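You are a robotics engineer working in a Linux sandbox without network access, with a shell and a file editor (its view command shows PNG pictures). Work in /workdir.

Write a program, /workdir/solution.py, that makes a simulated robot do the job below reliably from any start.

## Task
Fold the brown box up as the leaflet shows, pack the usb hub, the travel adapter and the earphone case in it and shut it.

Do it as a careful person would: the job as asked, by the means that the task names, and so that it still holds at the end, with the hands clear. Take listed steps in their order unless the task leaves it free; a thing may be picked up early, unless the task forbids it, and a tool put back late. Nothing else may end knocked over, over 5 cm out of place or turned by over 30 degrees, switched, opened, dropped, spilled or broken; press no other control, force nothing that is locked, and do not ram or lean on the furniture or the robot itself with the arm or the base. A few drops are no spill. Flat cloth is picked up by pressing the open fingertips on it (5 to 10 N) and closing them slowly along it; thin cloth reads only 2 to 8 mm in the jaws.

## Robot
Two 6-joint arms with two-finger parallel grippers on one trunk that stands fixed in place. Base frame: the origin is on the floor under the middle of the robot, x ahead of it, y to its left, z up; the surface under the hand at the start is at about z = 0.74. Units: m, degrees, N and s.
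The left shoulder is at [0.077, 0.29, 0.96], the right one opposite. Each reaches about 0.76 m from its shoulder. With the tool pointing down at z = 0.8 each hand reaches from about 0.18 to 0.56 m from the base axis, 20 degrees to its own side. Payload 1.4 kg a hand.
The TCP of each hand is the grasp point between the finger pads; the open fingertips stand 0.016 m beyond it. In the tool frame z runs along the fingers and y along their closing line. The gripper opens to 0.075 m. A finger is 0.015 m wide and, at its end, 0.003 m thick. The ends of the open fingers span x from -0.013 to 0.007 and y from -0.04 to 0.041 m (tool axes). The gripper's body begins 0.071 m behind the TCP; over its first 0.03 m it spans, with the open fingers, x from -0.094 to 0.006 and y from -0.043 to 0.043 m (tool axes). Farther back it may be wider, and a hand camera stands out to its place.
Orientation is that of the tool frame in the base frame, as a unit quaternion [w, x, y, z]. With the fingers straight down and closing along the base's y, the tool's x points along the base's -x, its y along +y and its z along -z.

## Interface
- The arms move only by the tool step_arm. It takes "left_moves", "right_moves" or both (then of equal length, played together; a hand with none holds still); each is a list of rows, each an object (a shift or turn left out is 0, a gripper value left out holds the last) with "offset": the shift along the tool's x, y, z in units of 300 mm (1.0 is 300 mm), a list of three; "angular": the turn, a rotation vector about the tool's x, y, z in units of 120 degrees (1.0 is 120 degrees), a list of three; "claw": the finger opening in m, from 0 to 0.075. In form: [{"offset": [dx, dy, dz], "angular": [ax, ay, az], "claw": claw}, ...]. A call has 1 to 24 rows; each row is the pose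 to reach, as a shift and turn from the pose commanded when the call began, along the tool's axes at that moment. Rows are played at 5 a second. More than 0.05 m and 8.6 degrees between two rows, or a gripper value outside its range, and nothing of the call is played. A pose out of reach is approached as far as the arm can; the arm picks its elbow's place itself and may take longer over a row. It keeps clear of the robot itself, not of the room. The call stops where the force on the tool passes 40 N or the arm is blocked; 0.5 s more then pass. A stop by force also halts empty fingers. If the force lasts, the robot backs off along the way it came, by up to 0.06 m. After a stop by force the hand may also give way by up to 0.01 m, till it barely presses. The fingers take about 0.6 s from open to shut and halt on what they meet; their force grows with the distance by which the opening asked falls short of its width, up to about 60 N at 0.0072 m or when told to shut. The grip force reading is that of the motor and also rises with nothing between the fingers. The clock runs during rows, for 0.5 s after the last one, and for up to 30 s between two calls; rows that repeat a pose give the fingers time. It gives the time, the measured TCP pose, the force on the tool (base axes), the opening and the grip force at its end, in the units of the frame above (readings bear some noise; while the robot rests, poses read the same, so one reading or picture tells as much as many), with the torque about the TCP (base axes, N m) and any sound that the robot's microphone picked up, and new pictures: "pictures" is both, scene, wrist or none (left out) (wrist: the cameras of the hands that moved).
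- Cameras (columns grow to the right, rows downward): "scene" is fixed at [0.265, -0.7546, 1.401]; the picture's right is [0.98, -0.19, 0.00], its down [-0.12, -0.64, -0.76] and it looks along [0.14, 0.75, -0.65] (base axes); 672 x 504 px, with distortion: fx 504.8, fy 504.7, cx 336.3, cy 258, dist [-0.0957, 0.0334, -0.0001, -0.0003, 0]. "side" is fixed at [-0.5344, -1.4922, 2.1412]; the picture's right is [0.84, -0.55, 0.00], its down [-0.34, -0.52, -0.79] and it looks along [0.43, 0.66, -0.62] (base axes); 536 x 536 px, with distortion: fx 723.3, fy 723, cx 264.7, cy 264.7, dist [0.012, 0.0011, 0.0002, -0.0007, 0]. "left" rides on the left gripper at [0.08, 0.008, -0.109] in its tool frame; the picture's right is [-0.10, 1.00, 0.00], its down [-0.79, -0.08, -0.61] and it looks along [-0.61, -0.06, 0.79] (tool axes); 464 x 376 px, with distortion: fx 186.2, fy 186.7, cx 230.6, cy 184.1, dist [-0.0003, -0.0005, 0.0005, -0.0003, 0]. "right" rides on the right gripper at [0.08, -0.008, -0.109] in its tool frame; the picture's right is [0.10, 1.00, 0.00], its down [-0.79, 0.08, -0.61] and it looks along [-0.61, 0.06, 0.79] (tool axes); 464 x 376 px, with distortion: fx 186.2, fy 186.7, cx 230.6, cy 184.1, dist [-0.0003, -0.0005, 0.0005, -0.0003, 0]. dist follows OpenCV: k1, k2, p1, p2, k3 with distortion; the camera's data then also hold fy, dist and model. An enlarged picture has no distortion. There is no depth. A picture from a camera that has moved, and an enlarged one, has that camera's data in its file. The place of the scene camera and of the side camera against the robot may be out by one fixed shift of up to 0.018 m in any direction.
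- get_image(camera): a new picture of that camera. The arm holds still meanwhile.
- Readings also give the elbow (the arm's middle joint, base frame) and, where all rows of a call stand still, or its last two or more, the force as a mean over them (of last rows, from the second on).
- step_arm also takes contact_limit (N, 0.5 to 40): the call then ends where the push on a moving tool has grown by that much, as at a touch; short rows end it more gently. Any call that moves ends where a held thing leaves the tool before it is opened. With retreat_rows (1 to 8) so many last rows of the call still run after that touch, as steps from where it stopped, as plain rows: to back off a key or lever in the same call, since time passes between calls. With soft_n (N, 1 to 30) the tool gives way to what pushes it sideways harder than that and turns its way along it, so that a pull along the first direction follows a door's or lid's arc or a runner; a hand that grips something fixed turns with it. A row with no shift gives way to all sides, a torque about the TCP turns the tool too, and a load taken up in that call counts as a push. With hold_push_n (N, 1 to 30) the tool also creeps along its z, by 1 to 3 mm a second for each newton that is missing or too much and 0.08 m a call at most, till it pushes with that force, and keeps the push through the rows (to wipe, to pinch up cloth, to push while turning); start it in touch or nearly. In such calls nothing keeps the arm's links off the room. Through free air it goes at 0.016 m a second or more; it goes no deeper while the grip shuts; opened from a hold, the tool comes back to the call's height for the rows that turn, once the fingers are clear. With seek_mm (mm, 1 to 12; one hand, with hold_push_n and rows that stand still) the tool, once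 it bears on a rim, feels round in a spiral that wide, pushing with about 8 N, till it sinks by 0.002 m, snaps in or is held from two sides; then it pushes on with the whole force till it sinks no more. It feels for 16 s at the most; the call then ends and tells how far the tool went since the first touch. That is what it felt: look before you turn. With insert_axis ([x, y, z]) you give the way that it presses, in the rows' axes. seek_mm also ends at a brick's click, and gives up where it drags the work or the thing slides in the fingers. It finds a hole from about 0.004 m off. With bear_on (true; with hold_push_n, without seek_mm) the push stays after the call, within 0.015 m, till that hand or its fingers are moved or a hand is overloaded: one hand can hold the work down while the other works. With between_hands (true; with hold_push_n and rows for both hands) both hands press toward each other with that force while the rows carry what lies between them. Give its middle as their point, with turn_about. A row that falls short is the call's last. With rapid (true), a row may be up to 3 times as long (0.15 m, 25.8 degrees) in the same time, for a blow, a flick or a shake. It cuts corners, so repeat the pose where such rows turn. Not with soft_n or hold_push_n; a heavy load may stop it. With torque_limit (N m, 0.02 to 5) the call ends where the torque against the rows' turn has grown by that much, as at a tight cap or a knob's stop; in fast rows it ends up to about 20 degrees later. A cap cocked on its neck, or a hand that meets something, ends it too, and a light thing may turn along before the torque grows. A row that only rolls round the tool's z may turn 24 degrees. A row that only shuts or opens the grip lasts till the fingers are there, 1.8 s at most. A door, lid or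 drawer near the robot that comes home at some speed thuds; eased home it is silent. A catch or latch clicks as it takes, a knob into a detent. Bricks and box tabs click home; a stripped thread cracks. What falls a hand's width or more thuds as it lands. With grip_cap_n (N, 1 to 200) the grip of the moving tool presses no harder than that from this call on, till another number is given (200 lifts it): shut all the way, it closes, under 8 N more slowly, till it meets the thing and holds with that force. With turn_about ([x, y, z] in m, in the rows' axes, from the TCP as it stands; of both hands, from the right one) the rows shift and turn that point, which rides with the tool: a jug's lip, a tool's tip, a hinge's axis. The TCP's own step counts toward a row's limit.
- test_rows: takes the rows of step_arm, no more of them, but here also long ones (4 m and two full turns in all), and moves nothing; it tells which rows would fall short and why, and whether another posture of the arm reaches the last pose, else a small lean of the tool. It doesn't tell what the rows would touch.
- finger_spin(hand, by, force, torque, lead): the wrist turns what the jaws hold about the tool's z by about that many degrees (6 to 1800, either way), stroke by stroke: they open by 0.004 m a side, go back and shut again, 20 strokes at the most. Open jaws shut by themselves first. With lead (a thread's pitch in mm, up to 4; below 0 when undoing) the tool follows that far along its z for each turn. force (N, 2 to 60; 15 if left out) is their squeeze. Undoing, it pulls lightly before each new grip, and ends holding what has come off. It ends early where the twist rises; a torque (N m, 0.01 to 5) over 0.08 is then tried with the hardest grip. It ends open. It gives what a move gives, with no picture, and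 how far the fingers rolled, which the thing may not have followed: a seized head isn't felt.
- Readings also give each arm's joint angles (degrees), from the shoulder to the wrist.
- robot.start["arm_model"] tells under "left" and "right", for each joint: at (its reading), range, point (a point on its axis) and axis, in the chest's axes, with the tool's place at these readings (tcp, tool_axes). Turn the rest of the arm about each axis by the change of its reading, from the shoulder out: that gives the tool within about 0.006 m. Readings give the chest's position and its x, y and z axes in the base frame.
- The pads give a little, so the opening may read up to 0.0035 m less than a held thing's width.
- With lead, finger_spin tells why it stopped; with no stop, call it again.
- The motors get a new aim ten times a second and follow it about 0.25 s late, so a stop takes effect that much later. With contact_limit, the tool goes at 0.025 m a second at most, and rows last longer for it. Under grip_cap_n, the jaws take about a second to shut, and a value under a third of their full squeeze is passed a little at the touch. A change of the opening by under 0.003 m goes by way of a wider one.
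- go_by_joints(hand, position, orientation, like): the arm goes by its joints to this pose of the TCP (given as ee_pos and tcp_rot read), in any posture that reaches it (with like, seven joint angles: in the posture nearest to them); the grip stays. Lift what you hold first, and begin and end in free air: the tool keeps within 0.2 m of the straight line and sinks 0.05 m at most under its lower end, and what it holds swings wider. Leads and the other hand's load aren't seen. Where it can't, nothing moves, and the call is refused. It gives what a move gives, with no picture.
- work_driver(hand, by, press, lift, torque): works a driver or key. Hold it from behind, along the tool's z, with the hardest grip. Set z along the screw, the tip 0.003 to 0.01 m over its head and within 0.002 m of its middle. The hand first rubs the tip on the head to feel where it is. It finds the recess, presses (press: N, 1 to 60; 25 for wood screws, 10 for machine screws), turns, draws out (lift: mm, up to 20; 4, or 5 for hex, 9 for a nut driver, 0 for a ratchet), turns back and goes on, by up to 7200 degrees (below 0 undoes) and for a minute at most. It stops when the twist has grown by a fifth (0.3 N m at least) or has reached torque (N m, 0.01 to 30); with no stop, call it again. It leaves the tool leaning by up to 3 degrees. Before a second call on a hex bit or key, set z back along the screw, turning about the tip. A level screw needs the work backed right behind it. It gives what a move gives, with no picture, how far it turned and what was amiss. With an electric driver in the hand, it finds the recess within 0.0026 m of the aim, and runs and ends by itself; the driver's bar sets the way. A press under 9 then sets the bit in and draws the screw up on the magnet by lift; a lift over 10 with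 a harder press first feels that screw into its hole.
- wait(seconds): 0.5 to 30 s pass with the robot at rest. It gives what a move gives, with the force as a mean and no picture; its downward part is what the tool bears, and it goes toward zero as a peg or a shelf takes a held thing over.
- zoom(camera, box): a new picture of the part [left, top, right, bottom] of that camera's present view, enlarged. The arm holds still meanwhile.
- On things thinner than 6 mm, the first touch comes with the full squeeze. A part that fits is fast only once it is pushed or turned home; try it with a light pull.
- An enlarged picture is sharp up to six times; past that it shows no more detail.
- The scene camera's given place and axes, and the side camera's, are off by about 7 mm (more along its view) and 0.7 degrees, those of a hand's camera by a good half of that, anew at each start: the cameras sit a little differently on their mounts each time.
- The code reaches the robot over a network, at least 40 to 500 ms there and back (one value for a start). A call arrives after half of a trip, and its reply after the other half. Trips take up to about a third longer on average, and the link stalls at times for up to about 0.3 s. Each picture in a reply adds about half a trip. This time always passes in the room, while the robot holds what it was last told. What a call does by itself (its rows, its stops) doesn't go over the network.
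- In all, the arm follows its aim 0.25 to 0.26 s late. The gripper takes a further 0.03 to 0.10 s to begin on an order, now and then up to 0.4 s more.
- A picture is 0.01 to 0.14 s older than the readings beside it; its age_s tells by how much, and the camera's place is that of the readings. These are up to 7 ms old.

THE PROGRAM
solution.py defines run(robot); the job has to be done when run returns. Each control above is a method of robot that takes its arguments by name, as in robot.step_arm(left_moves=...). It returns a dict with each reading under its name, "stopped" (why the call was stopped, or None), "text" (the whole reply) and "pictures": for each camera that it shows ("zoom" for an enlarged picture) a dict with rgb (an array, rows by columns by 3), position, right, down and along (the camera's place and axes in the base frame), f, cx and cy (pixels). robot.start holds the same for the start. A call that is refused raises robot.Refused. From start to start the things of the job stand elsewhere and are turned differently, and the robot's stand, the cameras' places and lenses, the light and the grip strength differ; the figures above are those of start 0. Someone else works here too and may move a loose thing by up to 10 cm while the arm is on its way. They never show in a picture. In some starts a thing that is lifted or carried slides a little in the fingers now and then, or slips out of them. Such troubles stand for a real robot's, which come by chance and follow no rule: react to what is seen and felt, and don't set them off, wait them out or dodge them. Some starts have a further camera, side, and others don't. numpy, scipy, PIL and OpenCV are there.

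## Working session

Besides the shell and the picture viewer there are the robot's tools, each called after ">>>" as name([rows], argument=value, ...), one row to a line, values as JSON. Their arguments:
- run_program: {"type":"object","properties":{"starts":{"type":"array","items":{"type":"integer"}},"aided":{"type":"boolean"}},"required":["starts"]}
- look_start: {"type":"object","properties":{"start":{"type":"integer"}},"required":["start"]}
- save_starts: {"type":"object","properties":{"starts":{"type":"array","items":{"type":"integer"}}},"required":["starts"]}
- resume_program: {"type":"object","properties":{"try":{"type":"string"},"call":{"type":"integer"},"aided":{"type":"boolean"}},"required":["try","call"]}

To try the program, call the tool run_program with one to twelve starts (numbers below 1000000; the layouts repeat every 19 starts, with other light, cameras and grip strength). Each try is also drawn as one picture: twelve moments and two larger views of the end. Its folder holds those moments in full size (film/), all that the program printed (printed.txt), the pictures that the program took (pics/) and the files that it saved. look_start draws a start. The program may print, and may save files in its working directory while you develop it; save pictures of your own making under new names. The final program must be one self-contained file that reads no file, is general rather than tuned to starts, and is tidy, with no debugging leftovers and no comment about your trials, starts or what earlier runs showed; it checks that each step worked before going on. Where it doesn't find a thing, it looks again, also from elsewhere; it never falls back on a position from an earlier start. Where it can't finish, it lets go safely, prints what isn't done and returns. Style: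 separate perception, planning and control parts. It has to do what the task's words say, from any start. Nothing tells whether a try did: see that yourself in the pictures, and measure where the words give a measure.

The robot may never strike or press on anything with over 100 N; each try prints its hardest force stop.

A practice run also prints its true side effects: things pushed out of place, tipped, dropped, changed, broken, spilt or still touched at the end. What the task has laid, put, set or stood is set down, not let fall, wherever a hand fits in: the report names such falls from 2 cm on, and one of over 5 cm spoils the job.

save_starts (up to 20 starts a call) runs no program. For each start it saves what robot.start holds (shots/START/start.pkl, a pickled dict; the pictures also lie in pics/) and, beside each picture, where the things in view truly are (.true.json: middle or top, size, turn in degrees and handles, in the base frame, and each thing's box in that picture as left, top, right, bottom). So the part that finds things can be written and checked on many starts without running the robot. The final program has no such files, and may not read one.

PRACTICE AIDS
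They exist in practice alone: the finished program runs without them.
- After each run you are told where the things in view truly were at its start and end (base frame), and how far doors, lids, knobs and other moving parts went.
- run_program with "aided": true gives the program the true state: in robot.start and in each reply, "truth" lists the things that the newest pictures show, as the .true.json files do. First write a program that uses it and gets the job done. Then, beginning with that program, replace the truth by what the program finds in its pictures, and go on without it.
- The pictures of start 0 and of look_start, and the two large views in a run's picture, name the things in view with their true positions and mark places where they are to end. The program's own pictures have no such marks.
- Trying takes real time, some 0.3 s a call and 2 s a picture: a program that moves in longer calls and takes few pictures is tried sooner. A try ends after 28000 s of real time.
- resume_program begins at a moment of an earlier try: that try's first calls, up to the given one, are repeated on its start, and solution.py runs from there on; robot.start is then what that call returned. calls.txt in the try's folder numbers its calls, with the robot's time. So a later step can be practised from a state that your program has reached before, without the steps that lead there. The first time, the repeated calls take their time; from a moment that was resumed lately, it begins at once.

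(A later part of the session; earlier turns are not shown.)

>>> run_program(starts=[45,49,52,53,54,55,56,57,58,60,61,63], aided=true)

```text
start 45: the program ran to its end; ended at 1748 s after 742 calls; force stops 1, the hardest at 40 N; side effects: none; picture: runs/103_start45/film.png
truly, at the start (base frame, m): brown box middle [0.366, 0.018, 0.741], turned 166.0 degrees; usb hub middle [0.527, 0.242, 0.749], turned 126.0 degrees; brown box inside top [0.365, 0.016, 0.743], turned 166.0 degrees; travel adapter middle [0.53, -0.091, 0.754], turned -51.0 degrees; earphone case middle [0.533, -0.241, 0.752], turned -70.0 degrees; lattice grid middle [0.362, -0.495, 0.749], turned 0.0 degrees; brown box right front ear middle [0.29, 0.153, 0.741], turned to -0.0 degrees (shut 90.0, open 0.0); brown box front wall middle [0.394, 0.127, 0.741], turned to -0.0 degrees (shut 90.0, open 0.0); brown box right side middle [0.262, 0.044, 0.741], turned to -0.0 degrees (shut 90.0, open 0.0); brown box wall top middle [0.401, 0.155, 0.741], turned to -0.0 degrees (shut 90.0, open 0.0); brown box inner wall middle [0.408, 0.182, 0.741], turned to -0.0 degrees (shut 90.0, open 0.0); brown box left front ear middle [0.498, 0.1, 0.741], turned to -0.0 degrees (shut 90.0, open 0.0); brown box lid flap middle [0.286, -0.294, 0.741], turned to 0.0 degrees (shut 90.0, open 0.0); brown box right back ear middle [0.235, -0.064, 0.741], turned to 0.0 degrees (shut 90.0, open 0.0); brown box left side middle [0.47, -0.009, 0.741], turned to -0.0 degrees (shut 90.0, open 0.0); brown box back wall middle [0.338, -0.091, 0.741], turned to -0.0 degrees (shut 90.0, open 0.0)
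truly, at the end (base frame, m): brown box middle [0.393, 0.061, 0.741], turned -177.0 degrees; usb hub middle [0.396, 0.025, 0.752], turned -178.0 degrees; brown box inside top [0.393, 0.059, 0.743], turned -177.0 degrees; travel adapter middle [0.426, 0.091, 0.757], turned -87.0 degrees; brown box wall top middle [0.389, 0.144, 0.793], turned to 86.5 degrees (shut 90.0, open 0.0); brown box right front ear middle [0.337, 0.142, 0.767], turned to 89.6 degrees (shut 90.0, open 0.0); brown box front wall middle [0.389, 0.147, 0.767], turned to 89.4 degrees (shut 90.0, open 0.0); brown box inner wall middle [0.39, 0.14, 0.768], turned to 92.7 degrees (shut 90.0, open 0.0); brown box lid flap middle [0.39, 0.136, 0.765], turned to 85.1 degrees (shut 90.0, open 0.0); brown box left front ear middle [0.442, 0.146, 0.767], turned to 89.6 degrees (shut 90.0, open 0.0); lattice grid middle [0.362, -0.495, 0.749], turned 0.0 degrees; brown box right side middle [0.311, 0.057, 0.767], turned to 89.7 degrees (shut 90.0, open 0.0); brown box right lid wing middle [0.316, 0.053, 0.769], turned to 88.0 degrees (shut 90.0, open 0.0); brown box lid middle [0.393, 0.054, 0.789], turned to 94.6 degrees (shut 90.0, open 0.0); brown box right back ear middle [0.344, -0.025, 0.767], turned to 89.6 degrees (shut 90.0, open 0.0); brown box back wall middle [0.397, -0.027, 0.767], turned to 87.7 degrees (shut 90.0, open 0.0)
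truly, parts that move: brown box right front ear turns from 90 (shut) to 0 (open) degrees: -0 at the start, -18.7 to 146.8 on the way, 89.6 at the end; brown box front wall turns from 90 (shut) to 0 (open) degrees: -0 at the start, -0.4 to 90.6 on the way, 89.4 at the end; brown box right side turns from 90 (shut) to 0 (open) degrees: -0 at the start, -0 to 143 on the way, 89.7 at the end; brown box wall top turns from 90 (shut) to 0 (open) degrees: -0 at the start, -0 to 89.1 on the way, 86.5 at the end; brown box inner wall turns from 90 (shut) to 0 (open) degrees: -0 at the start, -0 to 133.6 on the way, 92.7 at the end; brown box left front ear turns from 90 (shut) to 0 (open) degrees: -0 at the start, -17.6 to 142.5 on the way, 89.6 at the end; brown box lid flap turns from 90 (shut) to 0 (open) degrees: 0 at the start, 0 to 101.2 on the way, 85.1 at the end; brown box right back ear turns from 90 (shut) to 0 (open) degrees: 0 at the start, -18.6 to 155.9 on the way, 89.6 at the end
ok 742

start 49: the program ran to its end; ended at 1886 s after 796 calls; force stops 0; side effects: none; picture: runs/103_start49/film.png
truly, at the start (base frame, m): brown box middle [0.341, 0.015, 0.741], turned -173.0 degrees; usb hub middle [0.574, 0.154, 0.749], turned -62.0 degrees; brown box inside top [0.341, 0.014, 0.743], turned -173.0 degrees; travel adapter middle [0.476, 0.306, 0.754], turned -91.0 degrees; earphone case middle [0.573, -0.025, 0.752], turned 65.0 degrees; brown box right side middle [0.234, 0.003, 0.741], turned to -0.0 degrees (shut 90.0, open 0.0); brown box right back ear middle [0.248, -0.108, 0.741], turned to 0.0 degrees (shut 90.0, open 0.0); brown box back wall middle [0.354, -0.096, 0.741], turned to -0.0 degrees (shut 90.0, open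 0.0); brown box right front ear middle [0.221, 0.114, 0.741], turned to -0.0 degrees (shut 90.0, open 0.0); brown box inner wall middle [0.321, 0.184, 0.741], turned to -0.0 degrees (shut 90.0, open 0.0); brown box wall top middle [0.324, 0.155, 0.741], turned to -0.0 degrees (shut 90.0, open 0.0); brown box front wall middle [0.328, 0.127, 0.741], turned to -0.0 degrees (shut 90.0, open 0.0); brown box right lid wing middle [0.271, -0.217, 0.741], turned to 0.0 degrees (shut 90.0, open 0.0); brown box left side middle [0.447, 0.028, 0.741], turned to -0.0 degrees (shut 90.0, open 0.0); brown box lid middle [0.367, -0.202, 0.741], turned to 0.0 degrees (shut 90.0, open 0.0); brown box left back ear middle [0.46, -0.083, 0.741], turned to 0.0 degrees (shut 90.0, open 0.0)
truly, at the end (base frame, m): brown box middle [0.397, 0.062, 0.741], turned -180.0 degrees; usb hub middle [0.391, 0.022, 0.752], turned 0.0 degrees; brown box inside top [0.397, 0.06, 0.743], turned -180.0 degrees; travel adapter middle [0.427, 0.087, 0.757], turned 90.0 degrees; earphone case middle [0.362, 0.087, 0.755], turned -2.0 degrees; brown box wall top middle [0.397, 0.145, 0.793], turned to 86.9 degrees (shut 90.0, open 0.0); brown box right front ear middle [0.345, 0.145, 0.767], turned to 89.6 degrees (shut 90.0, open 0.0); brown box front wall middle [0.397, 0.149, 0.767], turned to 89.4 degrees (shut 90.0, open 0.0); brown box inner wall middle [0.397, 0.142, 0.768], turned to 92.2 degrees (shut 90.0, open 0.0); brown box lid flap middle [0.397, 0.137, 0.765], turned to 85.2 degrees (shut 90.0, open 0.0); brown box left front ear middle [0.449, 0.145, 0.767], turned to 89.6 degrees (shut 90.0, open 0.0); lattice grid middle [0.412, -0.495, 0.749], turned 0.0 degrees; brown box right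 side middle [0.315, 0.062, 0.767], turned to 89.7 degrees (shut 90.0, open 0.0); brown box right lid wing middle [0.32, 0.057, 0.769], turned to 89.4 degrees (shut 90.0, open 0.0); brown box lid middle [0.397, 0.055, 0.789], turned to 94.5 degrees (shut 90.0, open 0.0); brown box right back ear middle [0.344, -0.022, 0.767], turned to 89.7 degrees (shut 90.0, open 0.0)
truly, parts that move: brown box right side turns from 90 (shut) to 0 (open) degrees: -0 at the start, -0 to 144.4 on the way, 89.7 at the end; brown box right back ear turns from 90 (shut) to 0 (open) degrees: 0 at the start, -22.5 to 158.5 on the way, 89.7 at the end; brown box back wall turns from 90 (shut) to 0 (open) degrees: -0 at the start, -0.4 to 90.5 on the way, 87.8 at the end; brown box right front ear turns from 90 (shut) to 0 (open) degrees: -0 at the start, -22.5 to 146.8 on the way, 89.6 at the end; brown box inner wall turns from 90 (shut) to 0 (open) degrees: -0 at the start, -0 to 135.4 on the way, 92.2 at the end; brown box wall top turns from 90 (shut) to 0 (open) degrees: -0 at the start, -0 to 89.1 on the way, 86.9 at the end; brown box front wall turns from 90 (shut) to 0 (open) degrees: -0 at the start, -0.8 to 90.6 on the way, 89.4 at the end; brown box right lid wing turns from 90 (shut) to 0 (open) degrees: 0 at the start, 0 to 156.9 on the way, 89.4 at the end
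ok 796

start 52: the program ran to its end; ended at 1679 s after 781 calls; force stops 0; side effects: none; picture: runs/103_start52/film.png
truly, at the start (base frame, m): brown box middle [0.381, 0.022, 0.742], turned -162.0 degrees; usb hub middle [0.549, -0.068, 0.752], turned 108.0 degrees; brown box inside top [0.381, 0.02, 0.743], turned -162.0 degrees; travel adapter middle [0.558, -0.278, 0.756], turned -99.0 degrees; earphone case middle [0.489, -0.25, 0.755], turned 83.0 degrees; brown box right front ear middle [0.244, 0.095, 0.742], turned to -0.0 degrees (shut 90.0, open 0.0); brown box right side middle [0.279, -0.012, 0.742], turned to -0.0 degrees (shut 90.0, open 0.0); brown box front wall middle [0.345, 0.128, 0.742], turned to -0.0 degrees (shut 90.0, open 0.0); brown box wall top middle [0.336, 0.156, 0.742], turned to -0.0 degrees (shut 90.0, open 0.0); brown box inner wall middle [0.327, 0.183, 0.742], turned to -0.0 degrees (shut 90.0, open 0.0); lattice grid middle [0.362, -0.545, 0.749], turned 0.0 degrees; brown box right back ear middle [0.315, -0.118, 0.741], turned to 0.0 degrees (shut 90.0, open 0.0); brown box back wall middle [0.416, -0.085, 0.741], turned to -0.0 degrees (shut 90.0, open 0.0); brown box left front ear middle [0.447, 0.163, 0.741], turned to 0.0 degrees (shut 90.0, open 0.0); brown box left side middle [0.482, 0.056, 0.741], turned to -0.0 degrees (shut 90.0, open 0.0); brown box left back ear middle [0.518, -0.05, 0.741], turned to -0.0 degrees (shut 90.0, open 0.0)
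truly, at the end (base frame, m): brown box middle [0.404, 0.023, 0.741], turned 180.0 degrees; usb hub middle [0.4, -0.014, 0.752], turned 180.0 degrees; travel adapter middle [0.444, 0.051, 0.757], turned 1.0 degrees; earphone case middle [0.367, 0.045, 0.755], turned 0.0 degrees; brown box wall top middle [0.404, 0.107, 0.793], turned to 86.8 degrees (shut 90.0, open 0.0); brown box right front ear middle [0.351, 0.107, 0.767], turned to 89.6 degrees (shut 90.0, open 0.0); brown box front wall middle [0.404, 0.11, 0.767], turned to 89.4 degrees (shut 90.0, open 0.0); brown box inner wall middle [0.404, 0.103, 0.768], turned to 92.4 degrees (shut 90.0, open 0.0); brown box lid flap middle [0.404, 0.098, 0.766], turned to 85.4 degrees (shut 90.0, open 0.0); brown box left front ear middle [0.456, 0.107, 0.767], turned to 89.6 degrees (shut 90.0, open 0.0); brown box right back ear middle [0.351, -0.06, 0.767], turned to 89.6 degrees (shut 90.0, open 0.0); brown box back wall middle [0.404, -0.064, 0.767], turned to 87.7 degrees (shut 90.0, open 0.0); lattice grid middle [0.362, -0.545, 0.749], turned 0.0 degrees; brown box right side middle [0.322, 0.023, 0.767], turned to 89.6 degrees (shut 90.0, open 0.0); brown box right lid wing middle [0.327, 0.019, 0.77], turned to 89.3 degrees (shut 90.0, open 0.0); brown box left back ear middle [0.457, -0.06, 0.767], turned to 89.6 degrees (shut 90.0, open 0.0)
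truly, parts that move: brown box right front ear turns from 90 (shut) to 0 (open) degrees: -0 at the start, -18.3 to 149.7 on the way, 89.6 at the end; brown box right side turns from 90 (shut) to 0 (open) degrees: -0 at the start, -0 to 142.9 on the way, 89.6 at the end; brown box front wall turns from 90 (shut) to 0 (open) degrees: -0 at the start, -0.2 to 90.6 on the way, 89.4 at the end; brown box wall top turns from 90 (shut) to 0 (open) degrees: -0 at the start, -0 to 88.7 on the way, 86.8 at the end; brown box inner wall turns from 90 (shut) to 0 (open) degrees: -0 at the start, -0 to 124.4 on the way, 92.4 at the end; brown box right back ear turns from 90 (shut) to 0 (open) degrees: 0 at the start, -18.3 to 154.9 on the way, 89.6 at the end; brown box back wall turns from 90 (shut) to 0 (open) degrees: -0 at the start, -0.4 to 90.5 on the way, 87.7 at the end; brown box left front ear turns from 90 (shut) to 0 (open) degrees: 0 at the start, -18.6 to 141.9 on the way, 89.6 at the end
ok 781

start 53: the program ran to its end; ended at 1551 s after 752 calls; force stops 0; side effects: none; picture: runs/103_start53/film.png
truly, at the start (base frame, m): brown box middle [0.372, 0.149, 0.742], turned -161.0 degrees; usb hub middle [0.513, 0.419, 0.749], turned 18.0 degrees; brown box inside top [0.373, 0.148, 0.743], turned -161.0 degrees; travel adapter middle [0.546, 0.028, 0.756], turned 121.0 degrees; earphone case middle [0.518, -0.13, 0.755], turned 125.0 degrees; brown box front wall middle [0.336, 0.256, 0.742], turned to -0.0 degrees (shut 90.0, open 0.0); brown box wall top middle [0.327, 0.283, 0.742], turned to 0.0 degrees (shut 90.0, open 0.0); brown box inner wall middle [0.318, 0.31, 0.742], turned to 0.0 degrees (shut 90.0, open 0.0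); brown box right front ear middle [0.235, 0.222, 0.742], turned to -0.0 degrees (shut 90.0, open 0.0); brown box right back ear middle [0.306, 0.009, 0.742], turned to 0.0 degrees (shut 90.0, open 0.0); brown box right lid wing middle [0.351, -0.093, 0.741], turned to 0.0 degrees (shut 90.0, open 0.0); brown box left front ear middle [0.438, 0.29, 0.741], turned to 0.0 degrees (shut 90.0, open 0.0); brown box right side middle [0.271, 0.115, 0.742], turned to -0.0 degrees (shut 90.0, open 0.0); brown box left side middle [0.474, 0.183, 0.741], turned to 0.0 degrees (shut 90.0, open 0.0); brown box back wall middle [0.408, 0.043, 0.741], turned to -0.0 degrees (shut 90.0, open 0.0); brown box lid middle [0.442, -0.059, 0.741], turned to 0.0 degrees (shut 90.0, open 0.0)
truly, at the end (base frame, m): brown box middle [0.387, 0.071, 0.741], turned 177.0 degrees; usb hub middle [0.382, 0.035, 0.752], turned -4.0 degrees; brown box inside top [0.387, 0.069, 0.743], turned 177.0 degrees; travel adapter middle [0.42, 0.094, 0.757], turned 87.0 degrees; earphone case middle [0.356, 0.096, 0.755], turned 178.0 degrees; brown box wall top middle [0.392, 0.154, 0.793], turned to 87.6 degrees (shut 90.0, open 0.0); lattice grid middle [0.362, -0.395, 0.749], turned 0.0 degrees; brown box front wall middle [0.392, 0.157, 0.767], turned to 89.4 degrees (shut 90.0, open 0.0); brown box inner wall middle [0.391, 0.15, 0.768], turned to 91.6 degrees (shut 90.0, open 0.0); brown box lid flap middle [0.391, 0.146, 0.765], turned to 85.3 degrees (shut 90.0, open 0.0); brown box left front ear middle [0.444, 0.151, 0.767], turned to 89.6 degrees (shut 90.0, open 0.0); brown box right side middle [0.306, 0.075, 0.767], turned to 90.4 degrees (shut 90.0, open 0.0); brown box right lid wing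 middle [0.31, 0.07, 0.769], turned to 89.3 degrees (shut 90.0, open 0.0); brown box lid middle [0.387, 0.064, 0.789], turned to 94.5 degrees (shut 90.0, open 0.0); brown box left lid wing middle [0.464, 0.062, 0.769], turned to 88.0 degrees (shut 90.0, open 0.0); brown box left side middle [0.468, 0.066, 0.767], turned to 89.7 degrees (shut 90.0, open 0.0)
truly, parts that move: brown box front wall turns from 90 (shut) to 0 (open) degrees: -0 at the start, -0.4 to 90.6 on the way, 89.4 at the end; brown box wall top turns from 90 (shut) to 0 (open) degrees: 0 at the start, -0.1 to 90.3 on the way, 87.6 at the end; brown box inner wall turns from 90 (shut) to 0 (open) degrees: 0 at the start, 0 to 136 on the way, 91.6 at the end; brown box right front ear turns from 90 (shut) to 0 (open) degrees: -0 at the start, -61.6 to 149.5 on the way, 89.6 at the end; brown box right back ear turns from 90 (shut) to 0 (open) degrees: 0 at the start, -61.6 to 157.4 on the way, 89.5 at the end; brown box right lid wing turns from 90 (shut) to 0 (open) degrees: 0 at the start, 0 to 154.2 on the way, 89.3 at the end; brown box left front ear turns from 90 (shut) to 0 (open) degrees: 0 at the start, -21.4 to 141 on the way, 89.6 at the end; brown box right side turns from 90 (shut) to 0 (open) degrees: -0 at the start, -0 to 155.8 on the way, 90.4 at the end
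ok 752

start 54: the program ran to its end; ended at 1911 s after 772 calls; force stops 0; side effects: none; picture: runs/103_start54/film.png
truly, at the start (base frame, m): brown box middle [0.355, -0.095, 0.742], turned -168.0 degrees; usb hub middle [0.513, 0.123, 0.749], turned -105.0 degrees; brown box inside top [0.356, -0.097, 0.743], turned -168.0 degrees; travel adapter middle [0.546, -0.008, 0.754], turned 177.0 degrees; earphone case middle [0.516, -0.25, 0.754], turned -59.0 degrees; brown box inner wall middle [0.32, 0.071, 0.742], turned to -0.0 degrees (shut 90.0, open 0.0); brown box wall top middle [0.326, 0.043, 0.742], turned to -0.0 degrees (shut 90.0, open 0.0); brown box back wall middle [0.378, -0.205, 0.742], turned to -0.0 degrees (shut 90.0, open 0.0); brown box right back ear middle [0.273, -0.226, 0.741], turned to 0.0 degrees (shut 90.0, open 0.0); brown box front wall middle [0.332, 0.015, 0.742], turned to -0.0 degrees (shut 90.0, open 0.0); brown box lid middle [0.4, -0.31, 0.742], turned to 0.0 degrees (shut 90.0, open 0.0); brown box right lid wing middle [0.306, -0.333, 0.742], turned to -0.0 degrees (shut 90.0, open 0.0); brown box left front ear middle [0.437, 0.037, 0.742], turned to -0.0 degrees (shut 90.0, open 0.0); brown box right front ear middle [0.227, -0.007, 0.741], turned to 0.0 degrees (shut 90.0, open 0.0); brown box right side middle [0.25, -0.117, 0.741], turned to 0.0 degrees (shut 90.0, open 0.0); brown box left back ear middle [0.483, -0.182, 0.742], turned to 0.0 degrees (shut 90.0, open 0.0)
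truly, at the end (base frame, m): brown box middle [0.403, 0.021, 0.741], turned -178.0 degrees; usb hub middle [0.402, -0.017, 0.752], turned -178.0 degrees; brown box inside top [0.403, 0.02, 0.743], turned -178.0 degrees; travel adapter middle [0.433, 0.046, 0.757], turned 93.0 degrees; earphone case middle [0.37, 0.043, 0.755], turned 2.0 degrees; brown box wall top middle [0.4, 0.105, 0.793], turned to 86.9 degrees (shut 90.0, open 0.0); brown box right front ear middle [0.348, 0.102, 0.767], turned to 89.6 degrees (shut 90.0, open 0.0); brown box front wall middle [0.4, 0.108, 0.767], turned to 89.4 degrees (shut 90.0, open 0.0); brown box inner wall middle [0.4, 0.101, 0.768], turned to 92.3 degrees (shut 90.0, open 0.0); brown box lid flap middle [0.4, 0.096, 0.765], turned to 85.1 degrees (shut 90.0, open 0.0); brown box right back ear middle [0.353, -0.064, 0.767], turned to 89.6 degrees (shut 90.0, open 0.0); brown box left front ear middle [0.452, 0.107, 0.767], turned to 89.6 degrees (shut 90.0, open 0.0); brown box back wall middle [0.407, -0.066, 0.767], turned to 87.7 degrees (shut 90.0, open 0.0); lattice grid middle [0.362, -0.545, 0.749], turned 0.0 degrees; brown box left back ear middle [0.459, -0.06, 0.767], turned to 89.6 degrees (shut 90.0, open 0.0); brown box right side middle [0.322, 0.018, 0.767], turned to 89.7 degrees (shut 90.0, open 0.0)
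truly, parts that move: brown box inner wall turns from 90 (shut) to 0 (open) degrees: -0 at the start, -0 to 135.4 on the way, 92.3 at the end; brown box wall top turns from 90 (shut) to 0 (open) degrees: -0 at the start, -0 to 89.3 on the way, 86.9 at the end; brown box back wall turns from 90 (shut) to 0 (open) degrees: -0 at the start, -0.5 to 90.6 on the way, 87.7 at the end; brown box right back ear turns from 90 (shut) to 0 (open) degrees: 0 at the start, -44 to 160 on the way, 89.6 at the end; brown box front wall turns from 90 (shut) to 0 (open) degrees: -0 at the start, -0.2 to 90.6 on the way, 89.4 at the end; brown box lid turns from 90 (shut) to 0 (open) degrees: 0 at the start, -1.1 to 94.6 on the way, 94.6 at the end; brown box right lid wing turns from 90 (shut) to 0 (open) degrees: -0 at the start, -0 to 154.5 on the way, 89.2 at the end; brown box left front ear turns from 90 (shut) to 0 (open) degrees: -0 at the start, -14.2 to 144.3 on the way, 89.6 at the end
ok 772

start 55: the program ran to its end; ended at 1618 s after 786 calls; force stops 4, the hardest at 40 N; side effects: none; picture: runs/103_start55/film.png
truly, at the start (base frame, m): brown box middle [0.361, 0.14, 0.742], turned 166.0 degrees; usb hub middle [0.538, 0.159, 0.751], turned 18.0 degrees; brown box inside top [0.361, 0.138, 0.743], turned 166.0 degrees; travel adapter middle [0.543, 0.066, 0.754], turned -134.0 degrees; earphone case middle [0.53, -0.146, 0.752], turned -69.0 degrees; brown box lid middle [0.308, -0.073, 0.742], turned to 0.0 degrees (shut 90.0, open 0.0); brown box right lid wing middle [0.214, -0.052, 0.741], turned to 0.0 degrees (shut 90.0, open 0.0); brown box back wall middle [0.334, 0.031, 0.742], turned to -0.0 degrees (shut 90.0, open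 0.0); brown box right back ear middle [0.231, 0.058, 0.742], turned to -0.0 degrees (shut 90.0, open 0.0); brown box lid flap middle [0.283, -0.172, 0.741], turned to 0.0 degrees (shut 90.0, open 0.0); brown box right front ear middle [0.285, 0.275, 0.741], turned to 0.0 degrees (shut 90.0, open 0.0); brown box left lid wing middle [0.401, -0.099, 0.742], turned to -0.0 degrees (shut 90.0, open 0.0); brown box front wall middle [0.389, 0.249, 0.742], turned to 0.0 degrees (shut 90.0, open 0.0); brown box right side middle [0.257, 0.166, 0.742], turned to 0.0 degrees (shut 90.0, open 0.0); brown box wall top middle [0.396, 0.277, 0.742], turned to -0.0 degrees (shut 90.0, open 0.0); brown box left back ear middle [0.438, 0.006, 0.742], turned to 0.0 degrees (shut 90.0, open 0.0)
truly, at the end (base frame, m): brown box middle [0.38, 0.061, 0.741], turned 179.0 degrees; usb hub middle [0.379, 0.022, 0.752], turned -2.0 degrees; brown box inside top [0.38, 0.06, 0.743], turned 179.0 degrees; travel adapter middle [0.411, 0.088, 0.757], turned 89.0 degrees; earphone case middle [0.344, 0.086, 0.755], turned -1.0 degrees; lattice grid middle [0.362, -0.395, 0.749], turned 0.0 degrees; brown box wall top middle [0.382, 0.145, 0.793], turned to 81.7 degrees (shut 90.0, open 0.0); brown box right front ear middle [0.329, 0.146, 0.767], turned to 89.6 degrees (shut 90.0, open 0.0); brown box front wall middle [0.382, 0.148, 0.767], turned to 89.5 degrees (shut 90.0, open 0.0); brown box inner wall middle [0.382, 0.141, 0.768], turned to 97.4 degrees (shut 90.0, open 0.0); brown box lid flap middle [0.381, 0.136, 0.766], turned to 85.8 degrees (shut 90.0, open 0.0); brown box left front ear middle [0.434, 0.144, 0.767], turned to 89.6 degrees (shut 90.0, open 0.0); brown box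 right side middle [0.298, 0.063, 0.767], turned to 89.6 degrees (shut 90.0, open 0.0); brown box right lid wing middle [0.302, 0.059, 0.77], turned to 88.9 degrees (shut 90.0, open 0.0); brown box lid middle [0.38, 0.054, 0.79], turned to 94.0 degrees (shut 90.0, open 0.0); brown box right back ear middle [0.325, -0.02, 0.767], turned to 90.9 degrees (shut 90.0, open 0.0)
truly, parts that move: brown box lid turns from 90 (shut) to 0 (open) degrees: 0 at the start, -0.7 to 94 on the way, 94 at the end; brown box right lid wing turns from 90 (shut) to 0 (open) degrees: 0 at the start, 0 to 156.1 on the way, 88.9 at the end; brown box back wall turns from 90 (shut) to 0 (open) degrees: -0 at the start, -0.2 to 90.5 on the way, 87.8 at the end; brown box right back ear turns from 90 (shut) to 0 (open) degrees: -0 at the start, -27.9 to 159.4 on the way, 90.9 at the end; brown box lid flap turns from 90 (shut) to 0 (open) degrees: 0 at the start, 0 to 105 on the way, 85.8 at the end; brown box right front ear turns from 90 (shut) to 0 (open) degrees: 0 at the start, -27.9 to 151.3 on the way, 89.6 at the end; brown box left lid wing turns from 90 (shut) to 0 (open) degrees: -0 at the start, -0 to 160 on the way, 87.9 at the end; brown box front wall turns from 90 (shut) to 0 (open) degrees: 0 at the start, -0.2 to 90.6 on the way, 89.5 at the end
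ok 786

start 56: the program ran to its end; ended at 1655 s after 814 calls; force stops 1, the hardest at 40 N; side effects: none; picture: runs/103_start56/film.png
truly, at the start (base frame, m): brown box middle [0.32, 0.05, 0.741], turned 178.0 degrees; usb hub middle [0.53, 0.223, 0.749], turned -22.0 degrees; brown box inside top [0.32, 0.049, 0.743], turned 178.0 degrees; travel adapter middle [0.522, 0.045, 0.754], turned -100.0 degrees; earphone case middle [0.527, -0.077, 0.752], turned -64.0 degrees; brown box inner wall middle [0.324, 0.22, 0.741], turned to 0.0 degrees (shut 90.0, open 0.0); brown box wall top middle [0.323, 0.192, 0.741], turned to -0.0 degrees (shut 90.0, open 0.0); brown box back wall middle [0.317, -0.062, 0.741], turned to -0.0 degrees (shut 90.0, open 0.0); brown box right back ear middle [0.21, -0.058, 0.741], turned to 0.0 degrees (shut 90.0, open 0.0); brown box front wall middle [0.323, 0.163, 0.741], turned to -0.0 degrees (shut 90.0, open 0.0); brown box right side middle [0.213, 0.053, 0.741], turned to -0.0 degrees (shut 90.0, open 0.0); brown box left front ear middle [0.43, 0.16, 0.741], turned to -0.0 degrees (shut 90.0, open 0.0); brown box right front ear middle [0.216, 0.166, 0.741], turned to -0.0 degrees (shut 90.0, open 0.0); brown box lid middle [0.314, -0.169, 0.741], turned to 0.0 degrees (shut 90.0, open 0.0); brown box right lid wing middle [0.217, -0.169, 0.741], turned to 0.0 degrees (shut 90.0, open 0.0); brown box left back ear middle [0.424, -0.064, 0.741], turned to 0.0 degrees (shut 90.0, open 0.0)
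truly, at the end (base frame, m): brown box middle [0.388, 0.066, 0.741], turned 176.0 degrees; usb hub middle [0.381, 0.026, 0.752], turned -4.0 degrees; brown box inside top [0.388, 0.064, 0.743], turned 176.0 degrees; travel adapter middle [0.421, 0.094, 0.757], turned -94.0 degrees; earphone case middle [0.361, 0.09, 0.755], turned -4.0 degrees; lattice grid middle [0.362, -0.395, 0.749], turned 0.0 degrees; brown box wall top middle [0.394, 0.149, 0.793], turned to 86.6 degrees (shut 90.0, open 0.0); brown box right front ear middle [0.341, 0.152, 0.767], turned to 89.6 degrees (shut 90.0, open 0.0); brown box front wall middle [0.394, 0.152, 0.767], turned to 89.5 degrees (shut 90.0, open 0.0); brown box inner wall middle [0.393, 0.145, 0.768], turned to 92.6 degrees (shut 90.0, open 0.0); brown box lid flap middle [0.393, 0.141, 0.766], turned to 85.5 degrees (shut 90.0, open 0.0); brown box left front ear middle [0.446, 0.145, 0.767], turned to 89.6 degrees (shut 90.0, open 0.0); brown box right side middle [0.307, 0.071, 0.767], turned to 90.0 degrees (shut 90.0, open 0.0); brown box right lid wing middle [0.31, 0.066, 0.77], turned to 88.0 degrees (shut 90.0, open 0.0); brown box lid middle [0.388, 0.059, 0.79], turned to 94.2 degrees (shut 90.0, open 0.0); brown box right back ear middle [0.33, -0.014, 0.767], turned to 89.9 degrees (shut 90.0, open 0.0)
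truly, parts that move: brown box inner wall turns from 90 (shut) to 0 (open) degrees: 0 at the start, 0 to 137.8 on the way, 92.6 at the end; brown box wall top turns from 90 (shut) to 0 (open) degrees: -0 at the start, -0 to 89 on the way, 86.6 at the end; brown box back wall turns from 90 (shut) to 0 (open) degrees: -0 at the start, -0.2 to 90.5 on the way, 87.7 at the end; brown box right back ear turns from 90 (shut) to 0 (open) degrees: 0 at the start, -55.5 to 158.4 on the way, 89.9 at the end; brown box front wall turns from 90 (shut) to 0 (open) degrees: -0 at the start, -0.2 to 90.6 on the way, 89.5 at the end; brown box right side turns from 90 (shut) to 0 (open) degrees: -0 at the start, -0 to 153.9 on the way, 90 at the end; brown box left front ear turns from 90 (shut) to 0 (open) degrees: -0 at the start, -13.7 to 146.1 on the way, 89.6 at the end; brown box right front ear turns from 90 (shut) to 0 (open) degrees: -0 at the start, -55.6 to 149 on the way, 89.6 at the end
ok 814

start 57: the program ran to its end; ended at 1785 s after 742 calls; force stops 1, the hardest at 40 N; side effects: none; picture: runs/103_start57/film.png
truly, at the start (base frame, m): brown box middle [0.357, -0.037, 0.741], turned 174.0 degrees; usb hub middle [0.577, 0.141, 0.749], turned -31.0 degrees; brown box inside top [0.357, -0.039, 0.743], turned 174.0 degrees; travel adapter middle [0.551, -0.027, 0.754], turned 99.0 degrees; earphone case middle [0.551, -0.166, 0.752], turned 84.0 degrees; brown box back wall middle [0.346, -0.149, 0.741], turned to -0.0 degrees (shut 90.0, open 0.0); brown box right back ear middle [0.239, -0.138, 0.741], turned to 0.0 degrees (shut 90.0, open 0.0); brown box right side middle [0.25, -0.027, 0.741], turned to -0.0 degrees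 (shut 90.0, open 0.0); brown box lid middle [0.335, -0.256, 0.741], turned to 0.0 degrees (shut 90.0, open 0.0); brown box right lid wing middle [0.238, -0.249, 0.741], turned to 0.0 degrees (shut 90.0, open 0.0); brown box left back ear middle [0.452, -0.159, 0.741], turned to 0.0 degrees (shut 90.0, open 0.0); brown box right front ear middle [0.262, 0.085, 0.741], turned to -0.0 degrees (shut 90.0, open 0.0); brown box left side middle [0.464, -0.048, 0.741], turned to -0.0 degrees (shut 90.0, open 0.0); brown box left lid wing middle [0.431, -0.269, 0.741], turned to 0.0 degrees (shut 90.0, open 0.0); brown box front wall middle [0.368, 0.074, 0.741], turned to -0.0 degrees (shut 90.0, open 0.0); brown box wall top middle [0.371, 0.103, 0.741], turned to -0.0 degrees (shut 90.0, open 0.0)
truly, at the end (base frame, m): brown box middle [0.402, 0.019, 0.741], turned -180.0 degrees; usb hub middle [0.399, -0.018, 0.752], turned -1.0 degrees; brown box inside top [0.402, 0.017, 0.743], turned -180.0 degrees; travel adapter middle [0.433, 0.048, 0.757], turned 89.0 degrees; earphone case middle [0.368, 0.044, 0.755], turned 0.0 degrees; brown box wall top middle [0.402, 0.103, 0.793], turned to 86.1 degrees (shut 90.0, open 0.0); brown box right front ear middle [0.349, 0.103, 0.767], turned to 89.6 degrees (shut 90.0, open 0.0); brown box front wall middle [0.402, 0.106, 0.767], turned to 89.5 degrees (shut 90.0, open 0.0); brown box inner wall middle [0.402, 0.099, 0.768], turned to 93.1 degrees (shut 90.0, open 0.0); brown box lid flap middle [0.402, 0.094, 0.765], turned to 85.1 degrees (shut 90.0, open 0.0); brown box right back ear middle [0.349, -0.064, 0.767], turned to 89.6 degrees (shut 90.0, open 0.0); brown box left front ear middle [0.454, 0.103, 0.767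], turned to 89.6 degrees (shut 90.0, open 0.0); door lever middle [0.089, 0.514, 1.021], turned to -0.0 degrees (shut 0.0, open 40.0); brown box back wall middle [0.402, -0.068, 0.767], turned to 87.7 degrees (shut 90.0, open 0.0); brown box left back ear middle [0.455, -0.064, 0.767], turned to 89.6 degrees (shut 90.0, open 0.0); lattice grid middle [0.412, -0.545, 0.749], turned 0.0 degrees
truly, parts that move: brown box back wall turns from 90 (shut) to 0 (open) degrees: -0 at the start, -0.2 to 90.5 on the way, 87.7 at the end; brown box right back ear turns from 90 (shut) to 0 (open) degrees: 0 at the start, -24.1 to 155.6 on the way, 89.6 at the end; brown box right side turns from 90 (shut) to 0 (open) degrees: -0 at the start, -0 to 144.9 on the way, 89.7 at the end; brown box lid turns from 90 (shut) to 0 (open) degrees: 0 at the start, -1 to 94.6 on the way, 94.6 at the end; brown box right lid wing turns from 90 (shut) to 0 (open) degrees: 0 at the start, 0 to 157.7 on the way, 90 at the end; brown box left back ear turns from 90 (shut) to 0 (open) degrees: 0 at the start, -13.4 to 157.6 on the way, 89.6 at the end; brown box right front ear turns from 90 (shut) to 0 (open) degrees: -0 at the start, -24.1 to 148.9 on the way, 89.6 at the end; brown box left side turns from 90 (shut) to 0 (open) degrees: -0 at the start, -0.1 to 141.1 on the way, 89.7 at the end
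ok 742

start 58: the program ran to its end; ended at 1542 s after 741 calls; force stops 0; side effects: none; picture: runs/103_start58/film.png
truly, at the start (base frame, m): brown box middle [0.357, -0.096, 0.741], turned -175.0 degrees; usb hub middle [0.551, 0.055, 0.749], turned 100.0 degrees; brown box inside top [0.357, -0.098, 0.743], turned -175.0 degrees; travel adapter middle [0.583, 0.181, 0.754], turned -69.0 degrees; earphone case middle [0.557, -0.272, 0.752], turned 179.0 degrees; door lever middle [0.089, 0.514, 1.021], turned to -0.0 degrees (shut 0.0, open 40.0); brown box right side middle [0.25, -0.105, 0.741], turned to -0.0 degrees (shut 90.0, open 0.0); brown box back wall middle [0.366, -0.208, 0.741], turned to -0.0 degrees (shut 90.0, open 0.0); brown box right back ear middle [0.259, -0.216, 0.741], turned to 0.0 degrees (shut 90.0, open 0.0); brown box front wall middle [0.348, 0.016, 0.741], turned to -0.0 degrees (shut 90.0, open 0.0); brown box right front ear middle [0.241, 0.008, 0.741], turned to -0.0 degrees (shut 90.0, open 0.0); brown box left side middle [0.464, -0.087, 0.741], turned to -0.0 degrees (shut 90.0, open 0.0); brown box left back ear middle [0.473, -0.199, 0.741], turned to 0.0 degrees (shut 90.0, open 0.0); brown box wall top middle [0.345, 0.045, 0.741], turned to -0.0 degrees (shut 90.0, open 0.0); brown box lid middle [0.375, -0.314, 0.741], turned to 0.0 degrees (shut 90.0, open 0.0); brown box right lid wing middle [0.278, -0.326, 0.741], turned to 0.0 degrees (shut 90.0, open 0.0)
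truly, at the end (base frame, m): brown box middle [0.396, 0.043, 0.741], turned 179.0 degrees; usb hub middle [0.396, 0.007, 0.752], turned 178.0 degrees; brown box inside top [0.396, 0.041, 0.743], turned 179.0 degrees; travel adapter middle [0.431, 0.07, 0.757], turned -2.0 degrees; earphone case middle [0.362, 0.069, 0.755], turned 180.0 degrees; brown box wall top middle [0.397, 0.126, 0.793], turned to 84.1 degrees (shut 90.0, open 0.0); brown box front wall middle [0.397, 0.129, 0.767], turned to 89.5 degrees (shut 90.0, open 0.0); brown box inner wall middle [0.397, 0.122, 0.768], turned to 95.1 degrees (shut 90.0, open 0.0); brown box lid flap middle [0.397, 0.118, 0.766], turned to 85.6 degrees (shut 90.0, open 0.0); brown box left front ear middle [0.45, 0.125, 0.767], turned to 89.6 degrees (shut 90.0, open 0.0); brown box right side middle [0.314, 0.044, 0.767], turned to 89.6 degrees (shut 90.0, open 0.0); brown box right lid wing middle [0.318, 0.04, 0.77], turned to 88.8 degrees (shut 90.0, open 0.0); door lever middle [0.089, 0.514, 1.021], turned to -0.0 degrees (shut 0.0, open 40.0); brown box lid middle [0.396, 0.035, 0.79], turned to 94.2 degrees (shut 90.0, open 0.0); brown box right back ear middle [0.341, -0.04, 0.767], turned to 89.7 degrees (shut 90.0, open 0.0); lattice grid middle [0.412, -0.545, 0.749], turned 0.0 degrees
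truly, parts that move: door lever turns from 0 (shut) to 40 (open) degrees: -0 at the start, -0 to -0 on the way, -0 at the end; brown box right side turns from 90 (shut) to 0 (open) degrees: -0 at the start, -0 to 144.3 on the way, 89.6 at the end; brown box back wall turns from 90 (shut) to 0 (open) degrees: -0 at the start, -0.1 to 90.5 on the way, 87.7 at the end; brown box right back ear turns from 90 (shut) to 0 (open) degrees: 0 at the start, -22.2 to 156.6 on the way, 89.7 at the end; brown box front wall turns from 90 (shut) to 0 (open) degrees: -0 at the start, -0.2 to 90.6 on the way, 89.5 at the end; brown box right front ear turns from 90 (shut) to 0 (open) degrees: -0 at the start, -22.3 to 145.6 on the way, 89.6 at the end; brown box left side turns from 90 (shut) to 0 (open) degrees: -0 at the start, -0 to 143 on the way, 89.6 at the end; brown box left back ear turns from 90 (shut) to 0 (open) degrees: 0 at the start, -18.9 to 157.5 on the way, 90.8 at the end
ok 741

start 60: the program ran to its end; ended at 1829 s after 840 calls; force stops 1, the hardest at 40 N; side effects: none; picture: runs/103_start60/film.png
truly, at the start (base frame, m): brown box middle [0.379, 0.28, 0.742], turned -178.0 degrees; usb hub middle [0.511, 0.24, 0.752], turned -107.0 degrees; brown box inside top [0.379, 0.279, 0.743], turned -178.0 degrees; travel adapter middle [0.526, 0.134, 0.756], turned -147.0 degrees; earphone case middle [0.533, 0.007, 0.752], turned -94.0 degrees; brown box right side middle [0.272, 0.276, 0.742], turned to 0.0 degrees (shut 90.0, open 0.0); brown box right lid wing middle [0.292, 0.054, 0.741], turned to 0.0 degrees (shut 90.0, open 0.0); brown box right front ear middle [0.268, 0.388, 0.742], turned to -0.0 degrees (shut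 90.0, open 0.0); brown box front wall middle [0.375, 0.392, 0.742], turned to -0.0 degrees (shut 90.0, open 0.0); brown box lid flap middle [0.392, -0.041, 0.742], turned to -0.0 degrees (shut 90.0, open 0.0); brown box wall top middle [0.374, 0.421, 0.742], turned to -0.0 degrees (shut 90.0, open 0.0); brown box lid middle [0.388, 0.061, 0.742], turned to -0.0 degrees (shut 90.0, open 0.0); brown box right back ear middle [0.277, 0.164, 0.741], turned to 0.0 degrees (shut 90.0, open 0.0); brown box inner wall middle [0.373, 0.45, 0.742], turned to -0.0 degrees (shut 90.0, open 0.0); brown box back wall middle [0.384, 0.168, 0.742], turned to 0.0 degrees (shut 90.0, open 0.0); brown box left side middle [0.487, 0.285, 0.741], turned to -0.0 degrees (shut 90.0, open 0.0)
truly, at the end (base frame, m): brown box middle [0.399, 0.072, 0.741], turned 179.0 degrees; usb hub middle [0.397, 0.033, 0.752], turned 179.0 degrees; brown box inside top [0.399, 0.07, 0.743], turned 179.0 degrees; travel adapter middle [0.424, 0.096, 0.757], turned -2.0 degrees; earphone case middle [0.363, 0.097, 0.755], turned -1.0 degrees; lattice grid middle [0.362, -0.395, 0.749], turned 0.0 degrees; brown box wall top middle [0.4, 0.155, 0.793], turned to 87.4 degrees (shut 90.0, open 0.0); brown box right front ear middle [0.348, 0.156, 0.767], turned to 89.6 degrees (shut 90.0, open 0.0); brown box front wall middle [0.4, 0.158, 0.767], turned to 89.5 degrees (shut 90.0, open 0.0); brown box inner wall middle [0.4, 0.151, 0.768], turned to 91.8 degrees (shut 90.0, open 0.0); brown box lid flap middle [0.4, 0.147, 0.766], turned to 85.3 degrees (shut 90.0, open 0.0); brown box left front ear middle [0.453, 0.154, 0.767], turned to 89.6 degrees (shut 90.0, open 0.0); brown box right side middle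 [0.318, 0.073, 0.767], turned to 90.7 degrees (shut 90.0, open 0.0); brown box right lid wing middle [0.321, 0.068, 0.77], turned to 89.0 degrees (shut 90.0, open 0.0); brown box lid middle [0.399, 0.065, 0.79], turned to 94.4 degrees (shut 90.0, open 0.0); brown box left lid wing middle [0.476, 0.066, 0.77], turned to 88.0 degrees (shut 90.0, open 0.0)
truly, parts that move: brown box right side turns from 90 (shut) to 0 (open) degrees: 0 at the start, 0 to 158.3 on the way, 90.7 at the end; brown box right lid wing turns from 90 (shut) to 0 (open) degrees: 0 at the start, 0 to 155.2 on the way, 89 at the end; brown box right front ear turns from 90 (shut) to 0 (open) degrees: -0 at the start, -70 to 148.9 on the way, 89.6 at the end; brown box front wall turns from 90 (shut) to 0 (open) degrees: -0 at the start, -0.8 to 90.6 on the way, 89.5 at the end; brown box lid flap turns from 90 (shut) to 0 (open) degrees: -0 at the start, -0 to 109.4 on the way, 85.3 at the end; brown box wall top turns from 90 (shut) to 0 (open) degrees: -0 at the start, -0 to 89.6 on the way, 87.4 at the end; brown box lid turns from 90 (shut) to 0 (open) degrees: -0 at the start, -0.6 to 94.4 on the way, 94.4 at the end; brown box right back ear turns from 90 (shut) to 0 (open) degrees: 0 at the start, -69.9 to 160.3 on the way, 89.5 at the end
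ok 840

start 61: the program ran to its end; ended at 1702 s after 809 calls; force stops 0; side effects: none; picture: runs/103_start61/film.png
truly, at the start (base frame, m): brown box middle [0.392, 0.022, 0.741], turned -174.0 degrees; usb hub middle [0.598, 0.122, 0.749], turned 83.0 degrees; brown box inside top [0.392, 0.02, 0.743], turned -174.0 degrees; travel adapter middle [0.613, -0.211, 0.754], turned 64.0 degrees; earphone case middle [0.594, -0.066, 0.752], turned -91.0 degrees; brown box right front ear middle [0.273, 0.122, 0.741], turned to -0.0 degrees (shut 90.0, open 0.0); brown box right side middle [0.286, 0.01, 0.741], turned to -0.0 degrees (shut 90.0, open 0.0); brown box front wall middle [0.38, 0.133, 0.741], turned to -0.0 degrees (shut 90.0, open 0.0); brown box right back ear middle [0.298, -0.101, 0.741], turned to 0.0 degrees (shut 90.0, open 0.0); brown box wall top middle [0.377, 0.162, 0.741], turned to -0.0 degrees (shut 90.0, open 0.0); brown box inner wall middle [0.373, 0.19, 0.741], turned to -0.0 degrees (shut 90.0, open 0.0); brown box right lid wing middle [0.32, -0.21, 0.741], turned to 0.0 degrees (shut 90.0, open 0.0); brown box back wall middle [0.405, -0.09, 0.741], turned to -0.0 degrees (shut 90.0, open 0.0); brown box left front ear middle [0.486, 0.145, 0.741], turned to -0.0 degrees (shut 90.0, open 0.0); brown box lid middle [0.416, -0.196, 0.741], turned to 0.0 degrees (shut 90.0, open 0.0); brown box left side middle [0.499, 0.034, 0.741], turned to -0.0 degrees (shut 90.0, open 0.0)
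truly, at the end (base frame, m): brown box middle [0.396, 0.058, 0.741], turned 178.0 degrees; usb hub middle [0.387, 0.024, 0.752], turned 177.0 degrees; brown box inside top [0.396, 0.056, 0.743], turned 178.0 degrees; travel adapter middle [0.428, 0.086, 0.757], turned -92.0 degrees; earphone case middle [0.365, 0.085, 0.755], turned -1.0 degrees; brown box wall top middle [0.399, 0.142, 0.793], turned to 86.9 degrees (shut 90.0, open 0.0); brown box right front ear middle [0.346, 0.143, 0.767], turned to 89.6 degrees (shut 90.0, open 0.0); brown box front wall middle [0.399, 0.145, 0.767], turned to 89.4 degrees (shut 90.0, open 0.0); brown box inner wall middle [0.398, 0.138, 0.768], turned to 92.3 degrees (shut 90.0, open 0.0); brown box lid flap middle [0.398, 0.134, 0.765], turned to 86.8 degrees (shut 90.0, open 0.0); lattice grid middle [0.412, -0.445, 0.749], turned 0.0 degrees; brown box left front ear middle [0.451, 0.14, 0.767], turned to 89.6 degrees (shut 90.0, open 0.0); brown box right side middle [0.314, 0.061, 0.767], turned to 89.6 degrees (shut 90.0, open 0.0); brown box right lid wing middle [0.319, 0.057, 0.769], turned to 90.2 degrees (shut 90.0, open 0.0); brown box lid middle [0.396, 0.052, 0.789], turned to 93.2 degrees (shut 90.0, open 0.0); brown box left lid wing middle [0.472, 0.052, 0.769], turned to 91.7 degrees (shut 90.0, open 0.0)
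truly, parts that move: brown box right front ear turns from 90 (shut) to 0 (open) degrees: -0 at the start, -16.8 to 152.2 on the way, 89.6 at the end; brown box right side turns from 90 (shut) to 0 (open) degrees: -0 at the start, -0 to 142.3 on the way, 89.6 at the end; brown box front wall turns from 90 (shut) to 0 (open) degrees: -0 at the start, -0.6 to 90.6 on the way, 89.4 at the end; brown box right back ear turns from 90 (shut) to 0 (open) degrees: 0 at the start, -16.8 to 158.4 on the way, 90.6 at the end; brown box wall top turns from 90 (shut) to 0 (open) degrees: -0 at the start, -0 to 88.8 on the way, 86.9 at the end; brown box inner wall turns from 90 (shut) to 0 (open) degrees: -0 at the start, -0 to 136.1 on the way, 92.3 at the end; brown box right lid wing turns from 90 (shut) to 0 (open) degrees: 0 at the start, 0 to 159.7 on the way, 90.2 at the end; brown box back wall turns from 90 (shut) to 0 (open) degrees: -0 at the start, -0.3 to 90.5 on the way, 89 at the end
ok 809

start 63: the program ran to its end; ended at 1622 s after 737 calls; force stops 0; side effects: none; picture: runs/103_start63/film.png
truly, at the start (base frame, m): brown box middle [0.304, 0.0, 0.741], turned -157.0 degrees; usb hub middle [0.51, 0.148, 0.749], turned 61.0 degrees; brown box inside top [0.304, -0.001, 0.743], turned -157.0 degrees; travel adapter middle [0.516, 0.047, 0.754], turned 24.0 degrees; earphone case middle [0.594, -0.173, 0.752], turned 66.0 degrees; brown box left front ear middle [0.359, 0.145, 0.741], turned to -0.0 degrees (shut 90.0, open 0.0); brown box front wall middle [0.26, 0.104, 0.741], turned to -0.0 degrees (shut 90.0, open 0.0); brown box wall top middle [0.249, 0.13, 0.741], turned to -0.0 degrees (shut 90.0, open 0.0); brown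 box inner wall middle [0.238, 0.157, 0.741], turned to 0.0 degrees (shut 90.0, open 0.0); brown box left side middle [0.402, 0.042, 0.741], turned to -0.0 degrees (shut 90.0, open 0.0); brown box back wall middle [0.347, -0.103, 0.741], turned to -0.0 degrees (shut 90.0, open 0.0); brown box right back ear middle [0.248, -0.144, 0.741], turned to 0.0 degrees (shut 90.0, open 0.0); brown box right front ear middle [0.161, 0.063, 0.741], turned to -0.0 degrees (shut 90.0, open 0.0); brown box lid middle [0.388, -0.202, 0.741], turned to 0.0 degrees (shut 90.0, open 0.0); brown box right lid wing middle [0.3, -0.242, 0.741], turned to 0.0 degrees (shut 90.0, open 0.0); brown box right side middle [0.205, -0.041, 0.741], turned to -0.0 degrees (shut 90.0, open 0.0)
truly, at the end (base frame, m): brown box middle [0.401, 0.048, 0.741], turned -178.0 degrees; usb hub middle [0.401, 0.013, 0.752], turned 0.0 degrees; brown box inside top [0.401, 0.046, 0.743], turned -178.0 degrees; travel adapter middle [0.433, 0.083, 0.757], turned -88.0 degrees; earphone case middle [0.37, 0.073, 0.755], turned 1.0 degrees; brown box wall top middle [0.398, 0.131, 0.793], turned to 86.8 degrees (shut 90.0, open 0.0); lattice grid middle [0.362, -0.445, 0.749], turned 0.0 degrees; brown box front wall middle [0.398, 0.134, 0.767], turned to 89.4 degrees (shut 90.0, open 0.0); brown box inner wall middle [0.398, 0.127, 0.768], turned to 92.4 degrees (shut 90.0, open 0.0); brown box lid flap middle [0.398, 0.123, 0.765], turned to 85.6 degrees (shut 90.0, open 0.0); brown box left front ear middle [0.45, 0.133, 0.767], turned to 89.6 degrees (shut 90.0, open 0.0); brown box right side middle [0.319, 0.045, 0.767], turned to 89.6 degrees (shut 90.0, open 0.0); brown box right lid wing middle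 [0.324, 0.041, 0.769], turned to 89.3 degrees (shut 90.0, open 0.0); brown box lid middle [0.401, 0.041, 0.789], turned to 94.2 degrees (shut 90.0, open 0.0); brown box right back ear middle [0.35, -0.037, 0.767], turned to 90.0 degrees (shut 90.0, open 0.0); brown box back wall middle [0.403, -0.04, 0.767], turned to 88.1 degrees (shut 90.0, open 0.0)
truly, parts that move: brown box left front ear turns from 90 (shut) to 0 (open) degrees: -0 at the start, -18.1 to 144.3 on the way, 89.6 at the end; brown box front wall turns from 90 (shut) to 0 (open) degrees: -0 at the start, -0.3 to 90.6 on the way, 89.4 at the end; brown box wall top turns from 90 (shut) to 0 (open) degrees: -0 at the start, -0.4 to 89.6 on the way, 86.8 at the end; brown box inner wall turns from 90 (shut) to 0 (open) degrees: 0 at the start, 0 to 138.3 on the way, 92.4 at the end; brown box left side turns from 90 (shut) to 0 (open) degrees: -0 at the start, -0.1 to 142.8 on the way, 89.6 at the end; brown box back wall turns from 90 (shut) to 0 (open) degrees: -0 at the start, -0.3 to 90.5 on the way, 88.1 at the end; brown box right back ear turns from 90 (shut) to 0 (open) degrees: 0 at the start, -23.9 to 155.2 on the way, 90 at the end; brown box right front ear turns from 90 (shut) to 0 (open) degrees: -0 at the start, -23.9 to 148.5 on the way, 89.6 at the end
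ok 737
```

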